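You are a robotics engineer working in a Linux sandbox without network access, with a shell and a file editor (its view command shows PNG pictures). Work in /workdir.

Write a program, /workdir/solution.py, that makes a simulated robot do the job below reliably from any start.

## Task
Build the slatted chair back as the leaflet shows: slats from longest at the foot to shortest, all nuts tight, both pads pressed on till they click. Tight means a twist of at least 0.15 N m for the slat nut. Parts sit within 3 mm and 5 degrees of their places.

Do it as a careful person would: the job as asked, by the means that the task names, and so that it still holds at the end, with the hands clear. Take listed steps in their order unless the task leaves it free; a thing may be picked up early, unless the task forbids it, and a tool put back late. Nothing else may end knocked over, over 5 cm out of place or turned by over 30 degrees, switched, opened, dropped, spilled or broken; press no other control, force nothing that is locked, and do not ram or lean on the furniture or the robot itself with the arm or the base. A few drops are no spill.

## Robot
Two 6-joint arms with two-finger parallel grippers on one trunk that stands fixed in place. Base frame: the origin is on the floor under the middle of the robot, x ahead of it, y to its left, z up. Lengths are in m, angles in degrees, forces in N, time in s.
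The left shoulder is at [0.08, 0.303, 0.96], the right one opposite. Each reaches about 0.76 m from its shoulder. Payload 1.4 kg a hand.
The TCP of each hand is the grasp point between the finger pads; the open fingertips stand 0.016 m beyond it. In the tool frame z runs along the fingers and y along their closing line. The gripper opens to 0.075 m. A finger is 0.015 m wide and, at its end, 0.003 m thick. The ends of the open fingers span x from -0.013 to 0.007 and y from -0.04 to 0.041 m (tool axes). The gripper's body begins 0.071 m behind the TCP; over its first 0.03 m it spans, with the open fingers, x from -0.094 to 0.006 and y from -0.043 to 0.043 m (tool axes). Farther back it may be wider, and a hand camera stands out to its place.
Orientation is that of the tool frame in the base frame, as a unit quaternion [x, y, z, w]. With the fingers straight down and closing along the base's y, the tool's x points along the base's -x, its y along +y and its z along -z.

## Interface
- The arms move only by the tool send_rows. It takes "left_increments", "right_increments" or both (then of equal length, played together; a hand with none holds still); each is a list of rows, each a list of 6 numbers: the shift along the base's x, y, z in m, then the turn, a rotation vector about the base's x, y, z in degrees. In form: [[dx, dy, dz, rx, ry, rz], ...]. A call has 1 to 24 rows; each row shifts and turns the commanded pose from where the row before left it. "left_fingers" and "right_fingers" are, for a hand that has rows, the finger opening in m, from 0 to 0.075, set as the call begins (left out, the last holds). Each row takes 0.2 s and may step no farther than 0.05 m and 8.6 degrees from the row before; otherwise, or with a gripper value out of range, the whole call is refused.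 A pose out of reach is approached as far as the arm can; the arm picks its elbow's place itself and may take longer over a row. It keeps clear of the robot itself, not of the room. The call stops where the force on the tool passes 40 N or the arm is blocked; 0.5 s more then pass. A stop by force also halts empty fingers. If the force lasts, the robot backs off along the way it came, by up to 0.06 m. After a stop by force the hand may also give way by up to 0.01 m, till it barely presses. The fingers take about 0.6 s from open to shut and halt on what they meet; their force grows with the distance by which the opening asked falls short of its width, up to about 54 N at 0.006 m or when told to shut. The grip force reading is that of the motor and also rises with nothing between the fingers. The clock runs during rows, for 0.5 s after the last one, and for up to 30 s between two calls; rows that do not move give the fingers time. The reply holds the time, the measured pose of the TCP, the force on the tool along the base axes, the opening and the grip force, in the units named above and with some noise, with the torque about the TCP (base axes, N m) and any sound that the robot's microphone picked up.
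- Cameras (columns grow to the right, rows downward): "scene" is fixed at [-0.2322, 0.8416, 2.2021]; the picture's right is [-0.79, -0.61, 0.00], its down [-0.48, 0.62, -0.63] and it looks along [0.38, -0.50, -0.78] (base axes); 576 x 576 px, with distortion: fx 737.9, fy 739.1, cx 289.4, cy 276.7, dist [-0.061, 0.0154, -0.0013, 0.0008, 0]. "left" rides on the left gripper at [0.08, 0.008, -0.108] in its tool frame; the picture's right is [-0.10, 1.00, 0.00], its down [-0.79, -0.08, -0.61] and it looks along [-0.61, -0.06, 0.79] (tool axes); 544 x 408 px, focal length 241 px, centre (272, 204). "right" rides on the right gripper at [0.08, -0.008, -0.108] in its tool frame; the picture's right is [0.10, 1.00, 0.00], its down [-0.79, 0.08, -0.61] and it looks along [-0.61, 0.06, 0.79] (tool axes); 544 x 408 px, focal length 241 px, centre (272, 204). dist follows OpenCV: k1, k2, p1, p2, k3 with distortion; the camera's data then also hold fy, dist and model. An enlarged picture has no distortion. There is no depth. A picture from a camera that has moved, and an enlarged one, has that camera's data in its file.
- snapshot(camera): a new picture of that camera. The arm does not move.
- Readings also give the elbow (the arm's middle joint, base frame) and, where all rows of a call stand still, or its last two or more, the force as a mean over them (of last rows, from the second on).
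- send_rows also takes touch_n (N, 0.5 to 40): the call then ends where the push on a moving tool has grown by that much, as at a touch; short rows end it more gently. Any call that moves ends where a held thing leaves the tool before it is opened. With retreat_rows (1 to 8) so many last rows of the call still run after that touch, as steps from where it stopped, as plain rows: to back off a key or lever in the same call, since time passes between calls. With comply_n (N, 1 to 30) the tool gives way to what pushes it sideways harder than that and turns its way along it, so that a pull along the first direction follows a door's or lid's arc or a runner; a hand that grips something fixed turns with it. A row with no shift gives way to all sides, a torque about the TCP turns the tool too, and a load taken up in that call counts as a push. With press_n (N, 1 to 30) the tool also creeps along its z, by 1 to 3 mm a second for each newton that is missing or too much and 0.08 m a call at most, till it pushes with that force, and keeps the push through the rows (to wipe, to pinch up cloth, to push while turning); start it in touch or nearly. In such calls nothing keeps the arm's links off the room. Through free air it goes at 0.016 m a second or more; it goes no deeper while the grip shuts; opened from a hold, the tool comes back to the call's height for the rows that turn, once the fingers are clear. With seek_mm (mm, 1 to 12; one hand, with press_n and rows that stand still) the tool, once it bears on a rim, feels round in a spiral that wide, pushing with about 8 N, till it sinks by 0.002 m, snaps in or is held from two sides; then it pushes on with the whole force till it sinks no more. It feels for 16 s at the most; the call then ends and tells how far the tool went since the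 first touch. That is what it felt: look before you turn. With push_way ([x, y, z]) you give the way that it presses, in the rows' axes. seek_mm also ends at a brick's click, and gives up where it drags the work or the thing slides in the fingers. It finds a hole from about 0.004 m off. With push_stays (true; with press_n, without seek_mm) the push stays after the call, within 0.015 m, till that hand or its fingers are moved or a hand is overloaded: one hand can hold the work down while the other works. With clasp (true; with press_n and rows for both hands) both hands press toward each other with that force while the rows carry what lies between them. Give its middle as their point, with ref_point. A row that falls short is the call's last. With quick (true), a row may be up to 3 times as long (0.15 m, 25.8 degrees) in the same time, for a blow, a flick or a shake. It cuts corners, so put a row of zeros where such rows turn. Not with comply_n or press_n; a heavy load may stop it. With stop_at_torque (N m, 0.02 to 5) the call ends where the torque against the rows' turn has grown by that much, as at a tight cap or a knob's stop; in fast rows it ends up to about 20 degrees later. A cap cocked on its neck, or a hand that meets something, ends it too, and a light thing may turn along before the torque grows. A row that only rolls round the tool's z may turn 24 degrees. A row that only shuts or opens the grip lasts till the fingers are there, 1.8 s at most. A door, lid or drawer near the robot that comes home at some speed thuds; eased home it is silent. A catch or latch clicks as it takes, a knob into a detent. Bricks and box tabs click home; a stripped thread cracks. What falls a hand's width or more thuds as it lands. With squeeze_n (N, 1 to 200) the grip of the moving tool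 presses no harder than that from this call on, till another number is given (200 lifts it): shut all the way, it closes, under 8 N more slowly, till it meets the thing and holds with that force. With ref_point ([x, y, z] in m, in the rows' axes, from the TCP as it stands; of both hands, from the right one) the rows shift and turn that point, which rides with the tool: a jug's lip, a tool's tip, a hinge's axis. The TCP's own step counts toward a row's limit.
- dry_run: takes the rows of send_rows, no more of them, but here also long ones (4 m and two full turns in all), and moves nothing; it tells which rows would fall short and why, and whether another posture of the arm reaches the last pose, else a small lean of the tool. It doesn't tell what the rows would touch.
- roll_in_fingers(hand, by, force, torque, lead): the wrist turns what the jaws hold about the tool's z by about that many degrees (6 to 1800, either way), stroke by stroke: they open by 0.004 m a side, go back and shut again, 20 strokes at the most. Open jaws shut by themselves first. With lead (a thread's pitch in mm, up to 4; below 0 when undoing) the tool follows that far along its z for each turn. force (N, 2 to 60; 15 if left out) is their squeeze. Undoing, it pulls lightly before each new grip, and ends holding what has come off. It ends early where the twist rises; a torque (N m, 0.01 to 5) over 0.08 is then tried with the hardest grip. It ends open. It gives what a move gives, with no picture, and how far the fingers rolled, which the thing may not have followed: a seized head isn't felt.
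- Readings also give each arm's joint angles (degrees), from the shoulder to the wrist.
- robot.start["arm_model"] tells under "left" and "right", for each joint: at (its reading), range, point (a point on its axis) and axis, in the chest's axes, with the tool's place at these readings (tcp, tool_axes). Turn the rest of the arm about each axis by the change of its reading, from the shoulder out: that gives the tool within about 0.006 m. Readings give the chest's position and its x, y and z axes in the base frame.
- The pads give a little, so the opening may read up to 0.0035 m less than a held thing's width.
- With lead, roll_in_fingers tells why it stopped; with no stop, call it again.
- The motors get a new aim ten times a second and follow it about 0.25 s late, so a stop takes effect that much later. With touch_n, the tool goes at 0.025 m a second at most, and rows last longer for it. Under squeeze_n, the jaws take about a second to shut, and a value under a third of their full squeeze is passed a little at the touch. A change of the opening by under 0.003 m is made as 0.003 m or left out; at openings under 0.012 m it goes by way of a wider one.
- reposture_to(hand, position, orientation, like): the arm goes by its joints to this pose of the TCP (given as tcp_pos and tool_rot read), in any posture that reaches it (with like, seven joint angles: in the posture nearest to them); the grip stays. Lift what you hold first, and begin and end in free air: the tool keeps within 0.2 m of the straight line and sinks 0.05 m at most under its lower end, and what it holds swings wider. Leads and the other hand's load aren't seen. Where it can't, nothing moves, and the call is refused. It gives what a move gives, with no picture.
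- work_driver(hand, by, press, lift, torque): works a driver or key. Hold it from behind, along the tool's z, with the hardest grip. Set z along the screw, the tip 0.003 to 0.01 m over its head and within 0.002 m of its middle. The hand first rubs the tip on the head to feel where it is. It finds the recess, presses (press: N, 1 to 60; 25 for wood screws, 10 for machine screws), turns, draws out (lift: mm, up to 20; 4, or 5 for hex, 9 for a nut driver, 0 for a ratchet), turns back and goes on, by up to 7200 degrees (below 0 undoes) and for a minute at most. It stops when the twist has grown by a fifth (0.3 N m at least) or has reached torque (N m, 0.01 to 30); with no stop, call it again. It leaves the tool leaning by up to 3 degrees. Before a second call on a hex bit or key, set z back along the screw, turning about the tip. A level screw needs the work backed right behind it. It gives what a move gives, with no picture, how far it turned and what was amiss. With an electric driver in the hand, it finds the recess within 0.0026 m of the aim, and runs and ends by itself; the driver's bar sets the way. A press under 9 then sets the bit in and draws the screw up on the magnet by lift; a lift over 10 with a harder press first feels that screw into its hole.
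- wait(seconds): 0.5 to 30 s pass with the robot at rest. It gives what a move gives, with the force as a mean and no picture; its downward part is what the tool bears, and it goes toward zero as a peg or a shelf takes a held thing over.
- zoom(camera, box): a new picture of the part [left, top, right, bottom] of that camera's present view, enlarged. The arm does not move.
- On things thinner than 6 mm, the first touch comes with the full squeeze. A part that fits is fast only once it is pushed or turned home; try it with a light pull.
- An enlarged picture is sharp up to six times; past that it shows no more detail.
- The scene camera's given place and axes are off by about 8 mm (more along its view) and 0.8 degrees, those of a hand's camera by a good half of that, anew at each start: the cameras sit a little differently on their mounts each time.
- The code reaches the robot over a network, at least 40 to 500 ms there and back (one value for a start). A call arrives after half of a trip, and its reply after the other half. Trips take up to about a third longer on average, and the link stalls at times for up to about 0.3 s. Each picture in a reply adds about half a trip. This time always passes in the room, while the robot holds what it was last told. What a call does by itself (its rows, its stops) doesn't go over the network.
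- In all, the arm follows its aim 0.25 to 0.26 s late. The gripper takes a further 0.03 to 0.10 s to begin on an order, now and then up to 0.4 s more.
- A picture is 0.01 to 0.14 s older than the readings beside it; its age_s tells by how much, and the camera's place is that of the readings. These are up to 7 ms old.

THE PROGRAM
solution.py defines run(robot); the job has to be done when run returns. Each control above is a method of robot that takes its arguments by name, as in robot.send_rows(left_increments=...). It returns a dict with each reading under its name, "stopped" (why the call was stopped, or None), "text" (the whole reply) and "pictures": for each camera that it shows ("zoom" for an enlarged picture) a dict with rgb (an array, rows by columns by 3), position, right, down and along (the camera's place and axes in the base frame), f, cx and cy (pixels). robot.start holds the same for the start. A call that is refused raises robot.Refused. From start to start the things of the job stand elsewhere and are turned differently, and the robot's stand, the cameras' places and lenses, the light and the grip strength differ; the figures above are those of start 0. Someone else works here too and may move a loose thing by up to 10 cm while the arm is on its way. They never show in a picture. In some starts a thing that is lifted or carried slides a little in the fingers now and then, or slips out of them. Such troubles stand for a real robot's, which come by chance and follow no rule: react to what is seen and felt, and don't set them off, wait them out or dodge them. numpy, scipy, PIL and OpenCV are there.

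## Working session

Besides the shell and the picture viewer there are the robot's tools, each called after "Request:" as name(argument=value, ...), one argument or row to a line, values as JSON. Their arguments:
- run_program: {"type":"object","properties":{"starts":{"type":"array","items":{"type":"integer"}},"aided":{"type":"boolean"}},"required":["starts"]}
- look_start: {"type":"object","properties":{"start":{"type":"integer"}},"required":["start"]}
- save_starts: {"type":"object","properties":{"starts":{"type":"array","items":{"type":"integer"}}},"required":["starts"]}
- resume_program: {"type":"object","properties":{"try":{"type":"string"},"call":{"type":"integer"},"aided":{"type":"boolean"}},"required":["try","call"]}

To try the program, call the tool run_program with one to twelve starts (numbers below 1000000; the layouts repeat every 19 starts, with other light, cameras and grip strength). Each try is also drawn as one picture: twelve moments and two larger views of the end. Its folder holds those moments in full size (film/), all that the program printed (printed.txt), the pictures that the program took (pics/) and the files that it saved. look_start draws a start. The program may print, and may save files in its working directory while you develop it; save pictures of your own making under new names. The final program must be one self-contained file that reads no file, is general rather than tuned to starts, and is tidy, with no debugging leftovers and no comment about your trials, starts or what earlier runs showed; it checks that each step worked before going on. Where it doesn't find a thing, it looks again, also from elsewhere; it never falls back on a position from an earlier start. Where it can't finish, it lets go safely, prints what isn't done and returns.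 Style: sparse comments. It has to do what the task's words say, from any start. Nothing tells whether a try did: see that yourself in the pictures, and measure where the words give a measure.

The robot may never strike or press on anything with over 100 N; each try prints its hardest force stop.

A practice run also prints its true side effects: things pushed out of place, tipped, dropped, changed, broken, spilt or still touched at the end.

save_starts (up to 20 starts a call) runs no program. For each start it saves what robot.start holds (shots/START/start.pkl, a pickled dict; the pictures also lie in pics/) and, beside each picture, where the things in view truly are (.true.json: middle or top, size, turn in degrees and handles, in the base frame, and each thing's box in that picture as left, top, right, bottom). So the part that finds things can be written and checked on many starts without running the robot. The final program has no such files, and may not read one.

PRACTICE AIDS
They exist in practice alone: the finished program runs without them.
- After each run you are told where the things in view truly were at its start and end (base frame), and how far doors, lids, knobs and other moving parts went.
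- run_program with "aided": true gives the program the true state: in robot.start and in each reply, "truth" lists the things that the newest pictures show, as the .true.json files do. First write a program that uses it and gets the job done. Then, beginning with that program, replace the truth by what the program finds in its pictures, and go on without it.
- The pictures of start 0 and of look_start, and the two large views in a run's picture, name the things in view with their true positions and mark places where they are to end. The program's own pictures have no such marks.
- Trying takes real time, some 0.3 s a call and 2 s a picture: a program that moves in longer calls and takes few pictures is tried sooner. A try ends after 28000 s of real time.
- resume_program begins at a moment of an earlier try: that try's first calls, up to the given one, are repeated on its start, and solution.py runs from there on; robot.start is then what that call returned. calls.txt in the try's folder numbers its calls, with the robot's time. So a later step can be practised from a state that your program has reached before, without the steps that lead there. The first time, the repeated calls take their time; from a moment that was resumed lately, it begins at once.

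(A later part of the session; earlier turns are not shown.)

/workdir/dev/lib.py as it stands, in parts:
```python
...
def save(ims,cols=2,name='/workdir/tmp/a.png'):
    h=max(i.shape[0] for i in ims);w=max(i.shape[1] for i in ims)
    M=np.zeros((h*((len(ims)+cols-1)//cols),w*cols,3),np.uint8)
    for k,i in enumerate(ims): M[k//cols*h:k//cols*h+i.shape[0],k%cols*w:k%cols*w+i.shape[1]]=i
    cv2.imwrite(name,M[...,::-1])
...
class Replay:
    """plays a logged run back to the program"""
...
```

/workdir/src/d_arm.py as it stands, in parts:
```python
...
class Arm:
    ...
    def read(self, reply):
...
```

```bash
cd /workdir && cat src/g_job.py
```

```text
def cheapest(options):
    return min(options, key=lambda option: option[0], default=(np.inf, None, None))


class Job(Bench):
    def __init__(self, robot):
        super().__init__(robot)
        self.steps, self.done = leaflet(), []
        self.last_seen, self.waiting, self.shunned, self.failures = {}, None, [], 0

    def seat(self, step):
        return self.spine @ self.fitted.get(step.base, np.eye(4)) @ step.seat

    def holding(self, arm, T, width, margin, but=None):
        """The effort of the tool pose T, unless the hand would touch the assembly there."""
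        effort = arm.effort(T, margin)
        if effort < np.inf:
            points = move(T, hand_points(width))
            if any(shape.touches(move(inv(U), points), .3) for shape, U in self.things(but)):
                return np.inf
        return effort

    def placing(self, arm, kind, grip, place, margin=2):
        """The easiest way to put a held part at place: its effort and the part's pose."""
        options = []
        for yaw in range(0, 360, kind.period):
            T = place @ turn(z=yaw) @ inv(grip)
            effort = self.holding(arm, T, kind.width(grip) + 8, margin)
            if effort < np.inf:
                effort += arm.effort(shift(z=25) @ T, margin)
            options.append((effort, place @ turn(z=yaw)))
        return cheapest(options)

    def seating(self, arm, step, grip, margin=2):
        return self.placing(arm, step.kind, grip, self.seat(step), margin)

    def picks(self, kind, T, view=None):
        """The ways to take a part that lies at T, each with its cost."""
        for arm, (before, after, cost) in itertools.product(self.arms, kind.grips()):
            tool, opening = T @ inv(before), kind.width(before) + 16
            cost += self.holding(arm, tool, opening, 1)
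            if cost < np.inf:
                yield cost + (8 * self.crowding(view, kind, T, tool, opening) if view else 0), arm, before, after

    def crowding(self, view, kind, T, tool, opening):
        """How much of the room that the fingertips need is not seen to be free."""
        P = move(tool, np.array([(x, side * (opening / 2 + y), 16) for side in (-1, 1) for x in (-8, 0, 8) for y in (-3, 1, 5)]) * MM)
        (table, seen), (board, _) = view.probe('table', P), view.probe('board', P)
        taken = 1 - np.maximum(table, board * (P[:, 2] > self.table + 10 * MM))
        seen &= ~view.hidden(P, [(kind.shape, T)])
        return np.where(seen, taken, .1).mean()

    def onward(self, step):
        """The places where the part can wait, each with the cost of taking it from there to its seat."""
        found = []
        for rest in step.rests:
            T, corners = self.spine @ rest, ring(*step.kind.size, 5, 5) * MM
            if not any(shape.touches(move(inv(U) @ T, corners), 1) for shape, U in self.things()):
                costs = [cost + 2 * self.seating(arm, step, after)[0] for cost, arm, before, after in self.picks(step.kind, T) if cost < 3]
                found += [(min(costs), rest)] if min(costs, default=np.inf) < np.inf else []
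        return found

    def relaying(self, arm, step, grip, onward, margin=2):
        return cheapest((cost + effort, inv(self.spine) @ T) for cost, rest in onward
                        for effort, T in [self.placing(arm, step.kind, grip, self.spine @ rest, margin)])

    def plan(self, step, T, view):
        """The best hand and grip for a part at T, with a change of grip on the way if that is needed."""
        picks = sorted(self.picks(step.kind, T, view), key=lambda pick: pick[0])[:24]
        best = cheapest((cost + 2 * self.seating(arm, step, after)[0], arm, before, after) for cost, arm, before, after in picks)
        if picks and best[0] > picks[0][0] + 8:
            onward = self.onward(step)
            best = cheapest([best] + [(cost + 5 + self.relaying(arm, step, after, onward)[0], arm, before, after)
                                      for cost, arm, before, after in picks[:10]])
        return best

    def parts_in(self, arm, wide, kind):
        """Yields the loose parts of this kind in a wide picture that has just been taken."""
        taken = [self.spine @ T for step, T in self.fitted.items() if step.kind.colour == kind.colour] + self.shunned
        for T in patches(wide, kind, self.table, 6):
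            T = centred(wide, kind, T) if kind in SLATS else T
            if all(norm((T - U)[:2, 3]) > .025 for U in taken) and colour_match(wide, kind, T, self.things(), 0) > .5:
                views = [wide, arm.zoom(wide, (T @ shift(z=8))[:3, 3], min(70, kind.size[0] + 10))]
                if found := recognise(views, kind, T, 12, self.things(), fresh=True):
                    yield found.T

    def sightings(self, kind):
        """Yields loose parts of this kind with the picture that shows them, looking farther and farther afield."""
        if self.waiting is not None:
            rest, self.waiting = self.waiting, None
            yield self.spine @ rest, None
        family = 'slat' if kind in SLATS else kind.name
        start = self.last_seen.get(family, self.origin + [.02, .33 if kind in SLATS else -.33])
        spots = [self.origin + [x, y] for x in (-.07, .1) for y in np.arange(-.48, .5, .16)]
        for spot in [start] + sorted(spots, key=lambda spot: norm(spot - start)):
            arm, size = self.arms[int(spot[1] < 0)], (360, 100) if kind in SLATS else (140, 140)
            wide = self.look_over(arm, outline(pose(p=[*spot, self.table]), *size), fingers=0)
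            for T in self.parts_in(arm, wide, kind):
                self.last_seen[family] = T[:2, 3]
                yield T, wide

    def pick(self, step):
        kind = step.kind
        for T, view in self.sightings(kind):
            cost, arm, before, *_ = self.plan(step, T, view)
            if cost < np.inf:
                break
        else:
            self.shunned.clear()
            raise Trouble(f'no {kind.name} is to be seen within reach')
        for _ in range(4):
            self.travel(arm, T @ inv(before), fingers=kind.width(before) + 16)
            looker, views = arm, arm.look((T @ shift(z=8))[:3, 3], min(55, kind.size[0] + 5))
            found = recognise(views, kind, T, 8, self.things())
            parts = [found.T] if found else list(self.parts_in(arm, views[0], kind))
            if not parts:
                self.shunned.append(T)
                raise Trouble(f'the {kind.name} is not where it was')
            T = min(parts, key=lambda part: norm((part - T)[:2, 3]))
            cost, arm, before, *after = self.plan(step, T, views[0])
            if cost == np.inf:
                self.shunned.append(T)
                raise Trouble(f'there is no way to take the {kind.name}')
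            if found and arm is looker and norm(gap(T @ inv(before), arm.tool())[3:]) < 30 * DEG:
                break
        else:
            self.travel(arm, T @ inv(before), fingers=kind.width(before) + 16)
        self.grasp(arm, kind, T @ inv(before), kind.width(before))
        arm.held, arm.grip = kind, after[0]
        return arm

    def grasp(self, arm, kind, tool, width):
        above = shift(z=22) @ tool
        self.go(arm, above if arm.joints(above) is not None else self.raised(arm, tool), fingers=width + 16)
        self.go(arm, tool, speed=8)
        if arm.tool()[2, 3] > tool[2, 3] + 3.5 * MM:
            raise Trouble(f'the fingers do not get down beside the {kind.name}')
        arm.rest(2, fingers=0, squeeze_n=kind.squeeze)
        if not -5 < arm.width - width < 3:
            arm.rest(2, fingers=width + 16)
            raise Trouble(f'the fingers did not close on the {kind.name}')

    def release(self, arm):
        arm.held = None
        arm.rest(2, fingers=arm.width + 10)
        self.rise(arm, still=5)

    def pull_spine(self):
        """Draw the spine towards the robot, so that both hands reach its posts."""
        far = min(100, self.spine[0, 3] / MM - 300)
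        if far < 20:
            return
        view = self.look_over(self.right, outline(shift(-far / 2 - 30) @ self.spine, 380, far + 60))
        for far in np.arange(far, 0, -10):
            rim = move(shift(-far - 12) @ self.spine, np.c_[np.r_[-170, -140, POSTS, 160], np.r_[-50, -50, [-28] * 5], np.zeros(7)] * MM)
            table, seen = view.probe('table', rim)
            if seen.sum() > 3 and table[seen].mean() > .7:
                break
        options = []
        for x in POSTS[:3] + 40:
            for cost, arm, before, _ in self.picks(SPINE, self.spine @ shift(x)):
                tool = self.spine @ shift(x) @ inv(before)
                options.append((cost + abs(x) / 30 + arm.effort(shift(-far - 8) @ tool, 1), arm, inv(self.spine) @ tool))
        cost, arm, hold = cheapest(options)
        if cost == np.inf:
            raise Trouble('the spine is out of reach')
        self.travel(arm, self.spine @ hold, fingers=75)
        self.see_spine(arm, [arm.snapshot()])
        self.grasp(arm, SPINE, self.spine @ hold, SPINE.size[1])
        hold = inv(self.spine) @ arm.tool()
        self.go(arm, shift(-far - 8, 0, 2) @ self.spine @ hold, speed=10, free=False)
        self.spine = arm.tool() @ inv(hold)
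        self.go(arm, arm.tool(), free=False)
        self.release(arm)
        self.see_spine(arm, [arm.snapshot()], 10)

    def sight(self, arm, step):
        """Look at the held part and at what it is to go onto."""
        views = arm.look((arm.tool() @ arm.grip @ shift(z=3))[:3, 3], 45 if step.kind is PAD else 32)
        self.see_grip(arm, views)
        self.see_spine(arm, views)
        if step.base:
            others = self.things(step.base) + [(arm.held.shape, arm.tool() @ arm.grip)]
            found = fit(views, step.base.kind.shape, self.spine @ self.fitted[step.base], spread(self.spine, 1, np.array([1, 1, 2])), others)
            if found.score > .5:
                self.fitted[step.base] = inv(self.spine) @ found.T

    def relay(self, arm, step):
        """Put the part down on the assembly, from where a hand can take it better."""
        cost, rest, *_ = self.relaying(arm, step, arm.grip, self.onward(step), 0)
        if cost == np.inf:
            raise Trouble(f'there is nowhere to put the {step.kind.name} down')
        self.travel(arm, self.spine @ rest @ inv(arm.grip))
        self.sight(arm, step)
        self.go(arm, shift(z=12) @ self.spine @ rest @ inv(arm.grip))
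        self.go(arm, shift(z=-1.5) @ self.spine @ rest @ inv(arm.grip), speed=5, free=False)
        self.waiting = inv(self.spine) @ arm.tool() @ arm.grip
        self.release(arm)

    def fetch(self, step):
        """Returns the hand that holds the part in such a way that it can seat it."""
        for _ in range(3):
            arm = next((arm for arm in self.arms if arm.held), None) or self.pick(step)
            self.rise(arm, still=4)
            self.see_grip(arm, arm.look((arm.tool() @ arm.grip)[:3, 3], 45 if step.kind is PAD else 32))
            if self.seating(arm, step, arm.grip, .5 + min(self.failures, 2))[0] < np.inf:
                return arm
            self.relay(arm, step)
        raise Trouble(f'no hand can bring the {step.kind.name} to its seat')

    def insert(self, arm, step):
        """Bring the held part over its post and lower it until it has gone on."""
        spin = inv(self.seat(step)) @ self.seating(arm, step, arm.grip, .5)[1]

        def place(height):
            return shift(z=step.travel + height) @ self.seat(step) @ spin

        def tool(height):
            return place(height) @ inv(arm.grip)
        self.travel(arm, tool(0))
        self.sight(arm, step)
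        self.go(arm, tool(20))
        deeper = 0
        for _ in range(8):
            self.go(arm, tool(11))
            self.go(arm, tool(4), speed=4, still=4)
            self.sight(arm, step)
            ray = (arm.tool() @ arm.grip - arm.camera())[:3, 3]
            arm.land(place(0), inv(arm.tool()) @ pose(p=-ray / ray[2] * deeper * MM) @ arm.tool() @ arm.grip)
            self.go(arm, tool(-9), speed=3, free=False)
            self.sight(arm, step)
            deeper = (arm.tool() @ arm.grip - place(0))[2, 3] / MM
            if deeper < -3.3:
                break
        else:
            raise Trouble(f'the {step.kind.name} does not go on')
        if not step.proud:
            self.go(arm, tool(-step.travel - 3), speed=4, free=False)

    def check(self, arm, step, proud=0):
        """Look whether the part sits at its seat, or so many mm above it."""
        views = arm.look((self.seat(step) @ shift(z=6))[:3, 3], 45 if step.kind is PAD else 32)
        self.see_spine(arm, views, loose=[(step.kind.shape, self.seat(step) @ shift(z=proud))])
        place = self.seat(step) @ shift(z=proud)
        found = recognise(views, step.kind, place, 3, self.things(but=step))
        if not found:
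            raise Trouble(f'the {step.kind.name} is not on its seat')
        off, ray = (found.T - place)[:3, 3], unit((place - views[0].T)[:3, 3])
        depth = off @ ray
        if abs(depth) > 10 * MM or norm(off - depth * ray) > 2.3 * MM or slope(inv(place) @ found.T) > 4.5:
            self.waiting = None if step in self.fitted else inv(self.spine) @ found.T
            raise Trouble(f'the {step.kind.name} does not sit well')
        self.fitted[step] = inv(self.spine) @ pose(p=-depth * ray) @ found.T

    def at_nut(self, step, yaw, lift=0):
        return pose(p=self.seat(step)[:3, 3]) @ shift(z=7 + lift) @ down(yaw) @ shift(z=-16)

    def stroke(self, step):
        """The hand that turns the nut farthest in one go, and the yaws that it passes."""
        options = []
        for arm in self.arms:
            def reached(yaw):
                return all(arm.joints(self.at_nut(step, yaw, lift), margin=3) is not None for lift in (0, 12))
            x, y = self.seat(step)[:2, 3] - arm.chain.point[0, :2]
            for fine, yaws in itertools.groupby(np.arctan2(y, x) / DEG + np.arange(120, -121, -12), reached):
                yaws = np.array(list(yaws))
                if fine and len(yaws) > 5:
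                    options.append((10 * norm((arm.tool() - self.seat(step))[:2, 3]) - len(yaws), arm, yaws))
        if not options:
            raise Trouble('no hand can turn the nut')
        return cheapest(options)[1:]

    def twist(self, arm, step, start, angles, **options):
        """Turn the hand clockwise round the stud by these angles from the pose start; False if it ends early."""
        axis, path = pose(p=self.seat(step)[:3, 3]), [arm.q]
        for angle in angles:
            q = arm.joints(axis @ shift(z=-angle / 250) @ turn(z=-angle) @ inv(axis) @ start, path[-1])
            path += [] if q is None else [q]
        return len(path) > 1 and arm.follow(path[1:], free=False, **options)

    def feels_tight(self, arm, step, idle):
        start = arm.tool()
        for angle in range(3, 37, 3):
            if not self.twist(arm, step, start, [angle], still=2) or (angle > 9 and arm.torque < idle + .07):
                return False
            if arm.torque > idle + .3:
                return True
        return False

    def tighten(self, step):
        """Screw the nut down stroke by stroke, until the wrist feels that it is tight."""
        (arm, yaws), idle, away = self.stroke(step), [.05], True
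        for count in range(24):
            if away:
                self.travel(arm, self.at_nut(step, yaws[0]), fingers=38)
                self.see_spine(arm, [arm.snapshot()])
                self.go(arm, self.at_nut(step, yaws[0], 18), still=0)
                self.go(arm, self.at_nut(step, yaws[0]), speed=8)
            elif count % 3 == 0:
                self.see_spine(arm, [arm.snapshot()])
            arm.rest(1, fingers=0, squeeze_n=42)
            if not 21 < arm.width < 28:
                raise Trouble('the fingers did not close on the nut')
            away = not self.twist(arm, step, arm.tool(), yaws[0] - yaws[1:], speed=66, still=0, quick=True, stop_at_torque=.38)
            if away:
                tight = self.feels_tight(arm, step, np.median(idle))
                self.release(arm)
                if tight:
                    return self.check(arm, step)
            else:
                idle.append(arm.torque)
                back = [self.at_nut(step, yaws[0] - turned, lift) for turned, lift in ((25, 11), (0, 9), (0, 6), (0, 3), (0, 0))]
                self.go(arm, shift(z=11) @ arm.tool(), *back, fingers=38, wait=2, speed=110, still=2, quick=True)
        raise Trouble('the nut does not get tight')

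    def pointing(self, arm, spot):
        """The tool pose that sets the shut fingertips on a spot of the assembly."""
        options = []
        for yaw, tilt in itertools.product(range(-40, 41, 10), (0, 5, 10)):
            T = pose(p=(self.spine @ spot)[:3, 3]) @ down(yaw, tilt) @ shift(z=-16)
            options.append((abs(yaw) / 45 + (tilt / 10) ** 2 + arm.effort(T, 2) + arm.effort(shift(z=-45) @ T, 0), T))
        cost, T = cheapest(options)
        if cost == np.inf:
            raise Trouble(f'the {arm.name} hand does not reach')
        return T

    def touch(self, arm, spot):
        self.see_spine(arm, [arm.snapshot()])
        self.go(arm, shift(z=13) @ self.pointing(arm, spot))
        self.go(arm, shift(z=-3) @ self.pointing(arm, spot), speed=5, free=False)

    def click(self, step):
        """Press the pad home with the left hand while the right one keeps the spine from tipping."""
        pad = self.fitted[step] @ shift(z=29)
        bar = shift(POSTS[2] + 40, -12 * np.sign(pad[1, 3]), BAR_TOP)
        self.travel(self.right, self.pointing(self.right, bar), fingers=0)
        self.touch(self.right, bar)
        self.right.press(18)
        self.go(self.left, shift(z=28) @ self.pointing(self.left, pad), fingers=0, still=5)
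        self.touch(self.left, pad)
        self.left.press(34, until_click=True)
        self.go(self.left, shift(z=22) @ self.pointing(self.left, pad), still=0)
        self.rise(self.right)
        if not self.link.clicks:
            raise Trouble('the pad does not click')

    def mount(self, step):
        if step not in self.fitted:
            arm = self.fetch(step)
            self.link.clicks = 0
            self.insert(arm, step)
            self.release(arm)
            self.check(arm, step, step.proud)
        if step.kind is NUT:
            self.tighten(step)
        if step.kind is PAD and not self.link.clicks:
            self.click(step)
        self.done.append(step)

    def recover(self):
        """Get both hands clear and, if the spine was lost from sight, find it again."""
        for arm in self.arms:
            self.rise(arm) if arm.held else self.release(arm)
        if self.lost:
            arm = min(self.arms, key=lambda arm: (bool(arm.held), -arm.side * self.spine[1, 3]))
            self.lost = False
            try:
                self.see_spine(arm, [self.look_over(arm, outline(self.spine, 400, 130))], 10)
            except Trouble:
                self.spine = self.search_spine(arm)[1].T
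                self.lost = False

    def attempt(self, action, *arguments):
        for self.failures in range(7):
            try:
                if self.failures:
                    self.recover()
                return action(*arguments)
            except Trouble as trouble:
                print(f'Trying again: {trouble}.')
        raise Trouble('it went wrong too often')

    def build(self):
        self.attempt(self.calibrate)
        self.attempt(self.pull_spine)
        for step in self.steps:
            self.attempt(self.mount, step)
```

```bash
cd /workdir && cat dev/e18.py dev/drv.py dev/rec.py dev/build.py dev/tr.sh dev/rp.py dev/lib.py; ls runs | tail -20
```

```text
def _touchtest(job):
    for arm in job.arms:
        x=POSTS[0]+30 if arm is job.left else POSTS[2]+30
        job.travel(arm,job.pointing(arm,shift(x,8,BAR_TOP)),fingers=0); job.touch(arm,shift(x,8,BAR_TOP))
        before=(inv(job.spine)@arm.tool()@shift(z=16))[:3,3]/MM
        v=arm.look((job.spine@shift(x-20,0,25))[:3,3],40); f=fit(v,SPINE.shape,job.spine,spread(np.eye(3),6,1),(),(5,3,1.5,1))
        _log('TOUCH',arm.name,'tips by last look',before,'by this look',(inv(f.T)@arm.tool()@shift(z=16))[:3,3]/MM,'F',arm.force,'%.2f'%f.score,'eye',gap(arm.eye,arm.mount)[:3]/MM,'mount',arm.errors[Arm.MOUNT][:3]/MM)
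        job.rise(arm)
@_guard
def run(job):
    if job.origin is None: job.attempt(job.calibrate)
    if not _STATE or _STATE['name']=='pull':
        job.attempt(job.pull_spine); job.attempt(_touchtest,job)
    for step in job.steps:
        if step not in job.done: job.attempt(job.mount,step)
    for arm in job.arms: job.park(arm)
import functools as _ft, traceback as _tb
np.set_printoptions(precision=2,suppress=True,linewidth=200)
_UN=np.repeat([MM,DEG],3)
_STATE=None
def _plain(x):
    if isinstance(x,np.ndarray): return ('np',x.tolist())
    if isinstance(x,Kind): return ('kind',x.name)
    if isinstance(x,Step): return ('step',x.name)
    if isinstance(x,dict): return ('dict',[(_plain(k),_plain(v)) for k,v in x.items()])
    if isinstance(x,(list,set)): return (type(x).__name__,[_plain(v) for v in x])
    if isinstance(x,np.generic): return x.item()
    return x
def _back(x,job):
    if not isinstance(x,tuple): return x
    t,v=x
    if t=='np': return np.array(v)
    if t=='kind': return next(k for k in [BUFFER,NUT,PAD,SPINE,*SLATS] if k.name==v)
    if t=='step': return next(s for s in job.steps if s.name==v)
    if t=='dict': return {_back(a,job):_back(b,job) for a,b in v}
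    return (list if t=='list' else set)(_back(a,job) for a in v)
def _checkpoint(job,name):
    r=job.link.robot
    st=dict(name=name,n=r.n+(_STATE['n'] if _STATE else 0),model=job._model,job={k:_plain(v) for k,v in vars(job).items() if k not in('link','arms','left','right','steps','_model')},
        arms=[{k:_plain(v) for k,v in vars(a).items() if k not in('link','chain')} for a in job.arms])
    open('checkpoints.txt','a').write(repr(st)+'\n')
def _make(robot):
    if _STATE: robot.start={**robot.start,**_STATE['model']}
    job=Job(robot); job._model={k:robot.start[k] for k in('arm_model','chest position')}
    if _STATE:
        for k,v in _STATE['job'].items(): setattr(job,k,_back(v,job))
        for a,d in zip(job.arms,_STATE['arms']):
            for k,v in d.items(): setattr(a,k,_back(v,job))
    _G['job']=job
    return job
_G={}
def _log(*a):
    r=_G['job'].link
    open('trace.txt','a').write(f"{r.robot.n:4d} {r.reply.get('time',0):6.1f} "+' '.join(str(x) for x in a)+'\n')
def _wrap(cls,name,after=None,before=None):
    fn=getattr(cls,name)
    @_ft.wraps(fn)
    def w(self,*a,**k):
        if before: before(self,*a,**k)
        try: out=fn(self,*a,**k)
        except Trouble as t:
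            if not getattr(t,'told',0): _log('TROUBLE in',name,':',t); t.told=1
            raise
        if after: after(self,out,*a,**k)
        return out
    setattr(cls,name,w)
def _p(T): return f"{T[:3,3]/MM} yaw {heading(T):.1f} slope {slope(T):.1f}"
def _true(j,step,word):
    T=j.link.reply.get('truth',[]); p=j.seat(step)[:2,3]+[.02,0]
    return [(t['centre'][2],t['yaw']) for t in T if (word in t['name'] and norm(t['centre'][:2]-p)<.035) or 'spine' in t['name']]
def _hooks():
    def b(j,step): _log('=====',step.name); _checkpoint(j,step.name)
    _wrap(Job,'mount',before=b)
    _wrap(Job,'pull_spine',before=lambda j:_checkpoint(j,'pull'),after=lambda j,o:_log('pulled',_p(j.spine)))
    _wrap(Job,'calibrate',after=lambda j,o:_log('calibrated',_p(j.spine),[gap(a.eye,a.mount)/_UN for a in j.arms]))
    _wrap(Job,'plan',after=lambda j,o,step,T,v:_log('plan',_p(T),'cost %.1f'%o[0],o[1] and (o[1].name,'tool yaw %.0f tilt %.0f lean %.0f'%(heading(T@inv(o[2])@turn(y=180)),-np.arcsin((T@inv(o[2]))[2,0])/DEG,np.arcsin((T@inv(o[2]))[2,1])/DEG))))
    _wrap(Job,'grasp',after=lambda j,o,arm,kind,tool,w:_log('grasp',arm.name,'miss',gap(arm.tool(),tool)/_UN,'width',arm.width))
    def g0(j,arm,views): _G['g']=arm.grip
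    _wrap(Job,'see_grip',before=g0,after=lambda j,o,arm,views:_log('grip change',gap(arm.grip,_G['g'])/_UN,'score %.2f'%_G['best']))
    def s0(j,*a,**k): _G['s']=j.spine
    _wrap(Job,'see_spine',before=s0,after=lambda j,o,*a,**k:_log('spine change',gap(j.spine,_G['s'])/_UN,'score %.2f n %d'%(_G['fit'].score,_G['fit'].count)))
    def l0(a,T,g,*r): _G.update(T=T,lg=g,n0=a.link.robot.n); _log('land from',gap(a.tool()@g,T)/_UN)
    _wrap(Arm,'land',before=l0,after=lambda a,o,T,g,*r:_log('landed   ',gap(a.tool()@g,T)/_UN,'pulses',a.link.robot.n-_G['n0']-1,a.force))
    def sg(j,o,arm,step): _log('sight: part at',gap(arm.tool()@arm.grip,shift(z=step.travel)@j.seat(step))[:5]/_UN[:5])
    _wrap(Job,'sight',after=sg)
    def go(j,o,arm,*poses,**k):
        if k.get('free') is False: _log('pushed: miss',gap(arm.tool(),poses[-1])/_UN,'force',arm.force)
    _wrap(Job,'go',after=go)
    _wrap(Job,'relay',before=lambda j,arm,step:_log('relay',arm.name))
    _wrap(Job,'insert',before=lambda j,arm,step:(_log('insert',arm.name),_checkpoint(j,'insert '+step.name)))
    _wrap(Job,'check',after=lambda j,o,arm,step,*a:_log('checked',gap(j.spine@j.fitted[step],j.seat(step))/_UN))
    def tw(j,o,arm,step,start,angles,**k): _log('twist',arm.name,o,'by %.0f'%((heading(start@inv(arm.tool()))+20)%360-20),'w %.1f'%arm.width,'from',(start-j.at_nut(step,0))[:3,3]/MM,'T',arm.torque,arm.force,_true(j,step,'nut'))
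    _wrap(Job,'twist',after=tw)
    _wrap(Job,'tighten',before=lambda j,step:_checkpoint(j,'tighten '+step.name)); _wrap(Job,'click',before=lambda j,step:_checkpoint(j,'click '+step.name))
    _wrap(Arm,'press',after=lambda a,o,n,**k:_log('pressed',a.name,a.force,'clicks',a.link.clicks,'deep %.0f'%((a.tool()-a.tool(a.aim))[2,3]/MM)))
    _wrap(Job,'recover',before=lambda j:(_log('recover'),_checkpoint(j,'recover')))
    def ask(l,r,name,**k):
        t=[x[:110] for x in r['text'].split('\n') if x.startswith(('heard','stopped')) or 'out of reach' in x]
        if t: _log('   !',t)
    _wrap(Link,'ask',after=ask)
    for n in('pick','fetch','search_spine'): _wrap(Job,n)
    global fit,recognise
    f0,r0=fit,recognise
    def fit(*a,**k):
        f=_G['fit']=f0(*a,**k)
        _G['best']=max(f.score,_G.get('best',0) if _G.get('views') is a[0] and _G.get('shape') is a[1] else 0); _G['views'],_G['shape']=a[:2]
        return f
    def recognise(views,kind,T,*a,**k):
        f=r0(views,kind,T,*a,**k)
        _log('recognise',kind.name,f'{f.score:.2f} n {f.count} {_p(f.T)} moved {gap(f.T,T)/_UN}' if f else f"none at {_p(T)} best {_G['best']:.2f}")
        return f
_hooks()
def _guard(fn):
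    def run(robot):
        job=_make(robot if hasattr(type(robot),'reply') else Rec(robot))
        try: fn(job)
        except Exception as e:
            _log(_tb.format_exc()); print('FAILED',repr(e))
    return run
import pickle as _pickle
class Rec:
    """development recorder: logs every call"""
    def __init__(s, robot):
        s._r=robot; s.start=robot.start; s.Refused=robot.Refused; s.n=0; s.last=robot.start
        s._f=open('log.pkl','wb'); s._dump('start',{},robot.start)
    def _dump(s,name,k,r):
        r={**r,'pictures':{c:{a:b for a,b in p.items() if a!='rgb'} for c,p in (r.get('pictures') or {}).items()}}
        _pickle.dump((name,k,r),s._f); s._f.flush()
    def __getattr__(s,name):
        fn=getattr(s._r,name)
        def call(**k):
            r=fn(**k); s.n+=1; s.last=r; s._dump(name,k,r)
            return r
        return call
"""build.py main.py [run checkpoint-name] -> solution.py"""
import sys,glob
src=''.join(open(f).read() for f in sorted(glob.glob('/workdir/src/*.py')))+open('/workdir/dev/rec.py').read()+open('/workdir/dev/drv.py').read()
if len(sys.argv)>2:
    a,b=sys.argv[2].split('_'); d=glob.glob(f'/workdir/runs/{int(a):03d}_*start{b}')[0]
    st=[s for l in open(d+'/checkpoints.txt') for s in [eval(l,{'inf':1e999})] if s['name']==sys.argv[3]][int(sys.argv[4]) if len(sys.argv)>4 else 0]
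    src+=f'_STATE={st!r}\n'; print('resume',d.split('/')[-1],'call',st['n'])
src+=open(sys.argv[1]).read()
compile(src,'solution.py','exec'); open('/workdir/solution.py','w').write(src)
#!/bin/bash
# tr.sh run_start [extra pattern to hide]
f=$(ls -d /workdir/runs/$(printf %03d ${1%_*})_start${1#*_})/trace.txt
grep -v "grip change\|spine change\|^  \+File\|^    \+[a-z~^]\|land from\|^$${2:+\|$2}" $f | cut -c1-150
"""rp.py run calls(1-3,7) [scale cols]: replays a run with its own program and draws the last fits on the pictures of those calls"""
import sys,runpy
exec(open('/workdir/dev/lib.py').read())
run_=sys.argv[1]; want=[k for part in sys.argv[2].split(',') for k in range(int(part.split('-')[0]),int(part.split('-')[-1])+1)]; last=max(want); scale=float(sys.argv[3]) if len(sys.argv)>3 else 1; cols=int(sys.argv[4]) if len(sys.argv)>4 else 2
r=Replay(run_,last+1); G={}; src=open(rundir(run_)+'/solution.py').read(); os.chdir('/workdir/tmp'); open('trace.txt','w')
exec(compile(src,'program.py','exec'),G)
views=[]; pic=G['Arm'].picture
def picture(a,*x,**k):
    v=pic(a,*x,**k); v.n=r.n; v.fits={}
    if r.n in want: views.append(v)
    return v
G['Arm'].picture=picture
f0=G['fit']
def fit_(vs,shape,T,prior,others=(),*a):
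    f=f0(vs,shape,T,prior,others,*a)
    for v in vs:
        if f.score>v.fits.get(id(shape),(0,))[0]: v.fits[id(shape)]=(f.score,shape,f.T,others)
    return f
G['fit']=fit_
try: G['run'](r)
except End as e: print(e)
ims=[]
for v in views:
    im=cv2.resize(v.rgb.astype(np.uint8),None,fx=scale,fy=scale,interpolation=cv2.INTER_AREA if scale<1 else cv2.INTER_CUBIC)
    im=(255*(im/255)**.75).astype(np.uint8)
    for k,(s,sh,T,o) in enumerate(v.fits.values()):
        for p in ((v.edges(sh,T,o)[1]+.5)*scale-.5).round().astype(int): im[p[1],p[0]:p[0]+2]=[(255,0,0),(255,255,0),(0,255,0)][k%3]
    cv2.putText(im,f'{v.n} '+' '.join('%.2f'%f[0] for f in v.fits.values()),(4,14),0,.5,(255,0,255),1); ims.append(im)
if ims: save(ims,cols)
"""offline helpers on the current src"""
import sys,glob,pickle,os,time
sys.path.insert(0,'/workdir/dev')
for _f in sorted(glob.glob('/workdir/src/*.py')): exec(compile(open(_f).read(),_f,'exec'))
np.set_printoptions(precision=2,suppress=True,linewidth=190)
UN=np.repeat([MM,DEG],3)
def rundir(n):
    if isinstance(n,str) and '_' in n:
        a,b=n.split('_'); return f'/workdir/runs/{int(a):03d}_start{b}'
    return sorted(glob.glob(f'/workdir/runs/{int(n):03d}_*'))[0]
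def load(n):
    f=open(rundir(n)+'/log.pkl','rb'); L=[]
    while True:
        try: L.append(pickle.load(f))
        except Exception: break
    return L
def withrgb(n,i,r):
    out={}
    for c,p in (r.get('pictures') or {}).items():
        out[c]=p if 'rgb' in p else {**p,'rgb':cv2.imread(f'{rundir(n)}/pics/{i:03d}_{c}.png')[...,::-1]}
    return {**r,'pictures':out}
def draw(view,items,others=(),scale=1,mask=True):
    im=view.rgb.copy()
    if mask: im[view.mask>0]=im[view.mask>0]*.6+[0,0,60]
    im=cv2.resize(im.astype(np.uint8),None,fx=scale,fy=scale,interpolation=cv2.INTER_CUBIC)
    for k,(sh,T) in enumerate(items):
        i,uv,n,_=view.edges(sh,T,others)
        for p in ((uv+.5)*scale-.5).round().astype(int): im[p[1],p[0]:p[0]+2]=[(255,0,0),(255,255,0),(0,255,0)][k%3]
    return im
def save(ims,cols=2,name='/workdir/tmp/a.png'):
    h=max(i.shape[0] for i in ims);w=max(i.shape[1] for i in ims)
    M=np.zeros((h*((len(ims)+cols-1)//cols),w*cols,3),np.uint8)
    for k,i in enumerate(ims): M[k//cols*h:k//cols*h+i.shape[0],k%cols*w:k%cols*w+i.shape[1]]=i
    cv2.imwrite(name,M[...,::-1])
class End(BaseException): pass
class Replay:
    """plays a logged run back to the program"""
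    class Refused(Exception): pass
    def __init__(s,n,upto=10**9):
        s.L=load(n); s.n=0; s.upto=upto; d=rundir(n)+'/pics/'
        files=sorted((f for f in os.listdir(d) if f.endswith('.png') and not f.startswith('000_')),key=lambda f:int(f.split('_')[0]))
        calls=[i for i,(name,k,r) in enumerate(s.L) if i and r.get('pictures')]
        s.files={i:d+f for i,f in zip(calls,files[len(files)-len(calls):])}
        s.start=s.last=s.L[0][2]
    def reply(s,i):
        r=s.L[i][2]
        if i in s.files: r={**r,'pictures':{c:{**p,'rgb':cv2.imread(s.files[i])[...,::-1]} for c,p in r['pictures'].items()}}
        return r
    def __getattr__(s,name):
        def call(**k):
            if s.n+1>=min(len(s.L),s.upto+1): raise End('log ends')
            if s.L[s.n+1][0]!=name: raise End(f'call {s.n+1}: logged {s.L[s.n+1][0]}, asked {name}')
            s.n+=1; s.last=s.reply(s.n); return s.last
        return call
def collect(run,names,upto=10**9):
    """replays a run with its own program; returns (call, method, job state, args) snapshots taken after the named Job methods"""
    import copy
    r=Replay(run,upto); G={}; src=open(rundir(run)+'/solution.py').read(); cwd=os.getcwd(); os.chdir('/workdir/tmp'); open('trace.txt','w'); out=[]
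    exec(compile(src,'program.py','exec'),G)
    def hook(name):
        fn=getattr(G['Job'],name)
        def w(j,*a,**k):
            o=fn(j,*a,**k); arm=a[0] if a and hasattr(a[0],'tool') else None
            out.append(dict(n=r.n,name=name,args=a,spine=j.spine,table=j.table,tool=arm and arm.tool(),grip=arm and arm.grip,held=arm and arm.held and arm.held.name,fitted={s.name:T for s,T in j.fitted.items()}))
            return o
        setattr(G['Job'],name,w)
    for n in names: hook(n)
    try: G['run'](r)
    except End: pass
    os.chdir(cwd)
    def conv(v):
        u=View.__new__(View); u.__dict__.update({k:x for k,x in vars(v).items() if k!='colour'}); return u
    for o in out: o['views']=[conv(v) for a in o['args'] if isinstance(a,list) for v in a]; del o['args']
    return out
016_start12
017_start12
018_start12
019_start12
020_start12
021_start12
022_start12
023_start12
024_start12
025_start12
026_start12
027_start12
028_start12
029_start12
030_start0
030_start1
030_start14
030_start6
030_start7
030_start8
```

```bash
cd /workdir && for s in 1 6 14; do echo "#### $s"; dev/tr.sh 30_$s | awk '/===== extra long/{p=1} p' | head -40; done
```

```text
#### 1
 381  516.5 ===== extra long slat
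 417  615.8 TROUBLE in pick : no extra long slat is to be seen within reach
 417  615.8 recover
 419  619.6 ===== extra long slat
 455  717.5 TROUBLE in pick : no extra long slat is to be seen within reach
 455  717.5 recover
 457  721.3 ===== extra long slat
 493  818.2 TROUBLE in pick : no extra long slat is to be seen within reach
 493  818.2 recover
 495  822.2 ===== extra long slat
 531  920.0 TROUBLE in pick : no extra long slat is to be seen within reach
 531  920.0 recover
 533  923.9 ===== extra long slat
 555  984.0 recognise extra long slat 0.69 n 655 [313.1  227.75 768.93] yaw -0.8 slope 0.7 moved [  1.6  -11.29   8.59   0.69   0.07  -5.84]
 555  984.0 plan [313.1  227.75 768.93] yaw -0.8 slope 0.7 cost 0.6 ('left', 'tool yaw -1 tilt -0 lean 1')
 560  996.9 recognise extra long slat 0.68 n 598 [315.33 229.31 766.96] yaw -1.0 slope 0.7 moved [ 2.23  1.56 -1.98 -0.26  0.52 -0.17]
 560  996.9 plan [315.33 229.31 766.96] yaw -1.0 slope 0.7 cost 0.2 ('left', 'tool yaw -1 tilt -1 lean 0')
 563 1002.2 grasp left miss [ 0.11  0.35 -1.75 -0.05  0.3   0.06] width 39.6
 564 1002.2    ! ['stopped in row 8 (left hand): the held thing left the tool; the commanded pose is now the measured one']
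 564 1004.1 TROUBLE in go : the extra long slat slipped out of the left hand
 564 1004.1 recover
 567 1007.2 ===== extra long slat
 583 1049.4 recognise extra long slat none at [321.77 177.38 760.34] yaw -3.0 slope 0.0 best 0.49
 584 1049.4 recognise extra long slat none at [326.84 203.62 753.34] yaw -3.0 slope 0.0 best 0.49
 587 1054.8 recognise extra long slat none at [325.71 189.28 753.34] yaw 179.0 slope 0.0 best 0.49
 588 1054.8 recognise extra long slat none at [322.41 209.3  753.34] yaw -3.0 slope 0.0 best 0.43
 609 1113.5 TROUBLE in pick : no extra long slat is to be seen within reach
 609 1113.5 recover
 611 1117.3 ===== extra long slat
 628 1163.2 recognise extra long slat none at [321.77 180.63 760.34] yaw -3.0 slope 0.0 best 0.48
 629 1163.2 recognise extra long slat none at [326.64 206.84 753.34] yaw -3.0 slope 0.0 best 0.47
 632 1168.3 recognise extra long slat none at [325.77 190.38 753.34] yaw 179.0 slope 0.0 best 0.48
 633 1168.3 recognise extra long slat none at [322.4  206.4  753.34] yaw -3.0 slope 0.0 best 0.44
 654 1226.3 TROUBLE in pick : no extra long slat is to be seen within reach
 654 1226.3 Traceback (most recent call last):
<run_path>.Trouble: it went wrong too often

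#### 6
 262  480.3 ===== extra long slat
 276  517.1 recognise extra long slat none at [488.7  485.8  748.56] yaw 0.0 slope 0.0 best 0.41
 302  597.3 TROUBLE in pick : no extra long slat is to be seen within reach
 302  597.3 recover
 304  601.8 ===== extra long slat
 315  628.5 recognise extra long slat none at [481.23 489.74 748.56] yaw -3.0 slope 0.0 best 0.44
 318  634.0 recognise extra long slat none at [488.5  486.11 748.56] yaw -3.0 slope 0.0 best 0.41
 344  714.2 TROUBLE in pick : no extra long slat is to be seen within reach
 344  714.2 recover
 346  718.7 ===== extra long slat
 359  750.5 recognise extra long slat none at [488.61 486.16 748.56] yaw -3.0 slope 0.0 best 0.38
 385  831.5 TROUBLE in pick : no extra long slat is to be seen within reach
 385  831.5 recover
 387  835.6 ===== extra long slat
 400  867.0 recognise extra long slat none at [488.79 485.78 748.56] yaw 0.0 slope 0.0 best 0.40
 426  947.6 TROUBLE in pick : no extra long slat is to be seen within reach
 426  947.6 recover
 428  951.8 ===== extra long slat
 441  983.6 recognise extra long slat none at [488.62 486.09 748.56] yaw -3.0 slope 0.0 best 0.39
 467 1066.1 TROUBLE in pick : no extra long slat is to be seen within reach
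 467 1066.1 recover
 469 1070.6 ===== extra long slat
 482 1102.2 recognise extra long slat none at [489.25 486.42 748.56] yaw -3.0 slope 0.0 best 0.40
 508 1183.8 TROUBLE in pick : no extra long slat is to be seen within reach
 508 1183.8 recover
 510 1188.2 ===== extra long slat
 521 1215.4 recognise extra long slat none at [481.28 489.81 748.56] yaw -3.0 slope 0.0 best 0.44
 524 1220.8 recognise extra long slat none at [489.5  485.83 748.56] yaw 0.0 slope 0.0 best 0.39
 550 1301.0 TROUBLE in pick : no extra long slat is to be seen within reach
 550 1301.0 Traceback (most recent call last):
<run_path>.Trouble: it went wrong too often

#### 14
 275  425.4 ===== extra long slat
 279  434.4 recognise extra long slat none at [427.03 347.1  766.88] yaw -3.0 slope 0.0 best 0.72
 280  434.4 recognise extra long slat none at [429.1  576.78 746.88] yaw 0.0 slope 0.0 best 0.40
 283  439.0 recognise extra long slat none at [418.92 577.71 746.88] yaw 179.0 slope 0.0 best 0.39
 286  444.4 recognise extra long slat none at [437.89 578.74 746.88] yaw 0.0 slope 0.0 best 0.42
 291  454.4 recognise extra long slat none at [438.91 561.06 746.88] yaw 0.0 slope 0.0 best 0.38
 316  523.4 TROUBLE in pick : no extra long slat is to be seen within reach
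 316  523.4 recover
 318  527.1 ===== extra long slat
 321  531.3 recognise extra long slat none at [427.02 343.94 766.88] yaw -3.0 slope 0.0 best 0.73
 322  531.3 recognise extra long slat none at [426.27 576.89 746.88] yaw -3.0 slope 0.0 best 0.41
 325  536.1 recognise extra long slat none at [422.   581.18 746.88] yaw 179.0 slope 0.0 best 0.39
 328  541.2 recognise extra long slat none at [438.08 574.35 746.88] yaw 0.0 slope 0.0 best 0.45
 333  551.3 recognise extra long slat none at [438.91 561.03 746.88] yaw 0.0 slope 0.0 best 0.38
 358  620.4 TROUBLE in pick : no extra long slat is to be seen within reach
 358  620.4 recover
 360  624.3 ===== extra long slat
 363  628.3 recognise extra long slat none at [427.03 344.1  766.88] yaw -3.0 slope 0.0 best 0.73
 364  628.3 recognise extra long slat none at [426.29 576.93 746.88] yaw 0.0 slope 0.0 best 0.37
 367  633.2 recognise extra long slat none at [422.11 581.48 746.88] yaw 179.0 slope 0.0 best 0.42
 370  638.4 recognise extra long slat none at [437.84 578.18 746.88] yaw 0.0 slope 0.0 best 0.45
 375  648.5 recognise extra long slat none at [439.07 561.01 746.88] yaw 0.0 slope 0.0 best 0.39
 400  718.2 TROUBLE in pick : no extra long slat is to be seen within reach
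 400  718.2 recover
 402  722.0 ===== extra long slat
 405  726.0 recognise extra long slat none at [427.23 347.94 766.88] yaw -3.0 slope 0.0 best 0.73
 406  726.0 recognise extra long slat none at [426.22 576.92 746.88] yaw -3.0 slope 0.0 best 0.41
 409  730.6 recognise extra long slat none at [418.95 581.29 746.88] yaw 179.0 slope 0.0 best 0.43
 412  735.6 recognise extra long slat none at [438.   574.24 746.88] yaw 0.0 slope 0.0 best 0.44
 417  745.7 recognise extra long slat none at [438.91 565.17 746.88] yaw 0.0 slope 0.0 best 0.39
 442  814.1 TROUBLE in pick : no extra long slat is to be seen within reach
 442  814.1 recover
 444  817.9 ===== extra long slat
 447  821.9 recognise extra long slat none at [426.82 342.95 766.88] yaw -3.0 slope 0.0 best 0.73
 448  821.9 recognise extra long slat none at [429.4  576.75 746.88] yaw 0.0 slope 0.0 best 0.38
 451  826.7 recognise extra long slat none at [422.07 577.57 746.88] yaw 179.0 slope 0.0 best 0.42
 454  831.9 recognise extra long slat none at [438.25 578.77 746.88] yaw 0.0 slope 0.0 best 0.44
 459  842.0 recognise extra long slat none at [438.95 565.1  746.88] yaw 0.0 slope 0.0 best 0.38
 484  911.3 TROUBLE in pick : no extra long slat is to be seen within reach
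 484  911.3 recover
```

```bash
cd /workdir && ls runs/030_start6/pics | sed -n 1,400p | tr '\n' ' ' | cut -c1-600; echo; cat > /tmp/v.py <<'E'
exec(open('/workdir/dev/lib.py').read())
ims=[]
for run,a,b in(('30_6',262,275),('30_14',275,280),('30_1',381,392)):
    r=Replay(run)
    ks=[k for k in r.files if a<k<=b][:3]
    print(run,ks)
    for k in ks:
        im=cv2.imread(r.files[k])[...,::-1].copy(); cv2.putText(im,f'{run} {k}',(4,14),0,.5,(255,0,255),1); ims.append(im)
save(ims,3)
E
python3 /tmp/v.py
```

```text
000_left.json 000_left.png 000_right.json 000_right.png 000_scene.json 000_scene.png 006_left.json 006_left.png 008_left.json 008_left.png 012_left.json 012_left.png 015_left.json 015_left.png 018_left.json 018_left.png 021_left.json 021_left.png 023_left.json 023_left.png 026_left.json 026_left.png 030_left.json 030_left.png 034_left.json 034_left.png 038_left.json 038_left.png 040_left.json 040_left.png 043_left.json 043_left.png 044_zoom.json 044_zoom.png 050_right.json 050_right.png 053_right.json 053_right.png 057_right.json 057_right.png 059_right.json 059_right.png 062_right.json 062_ri

30_6 [266, 269, 271]
30_14 [278, 279, 280]
30_1 [384, 386, 389]
```

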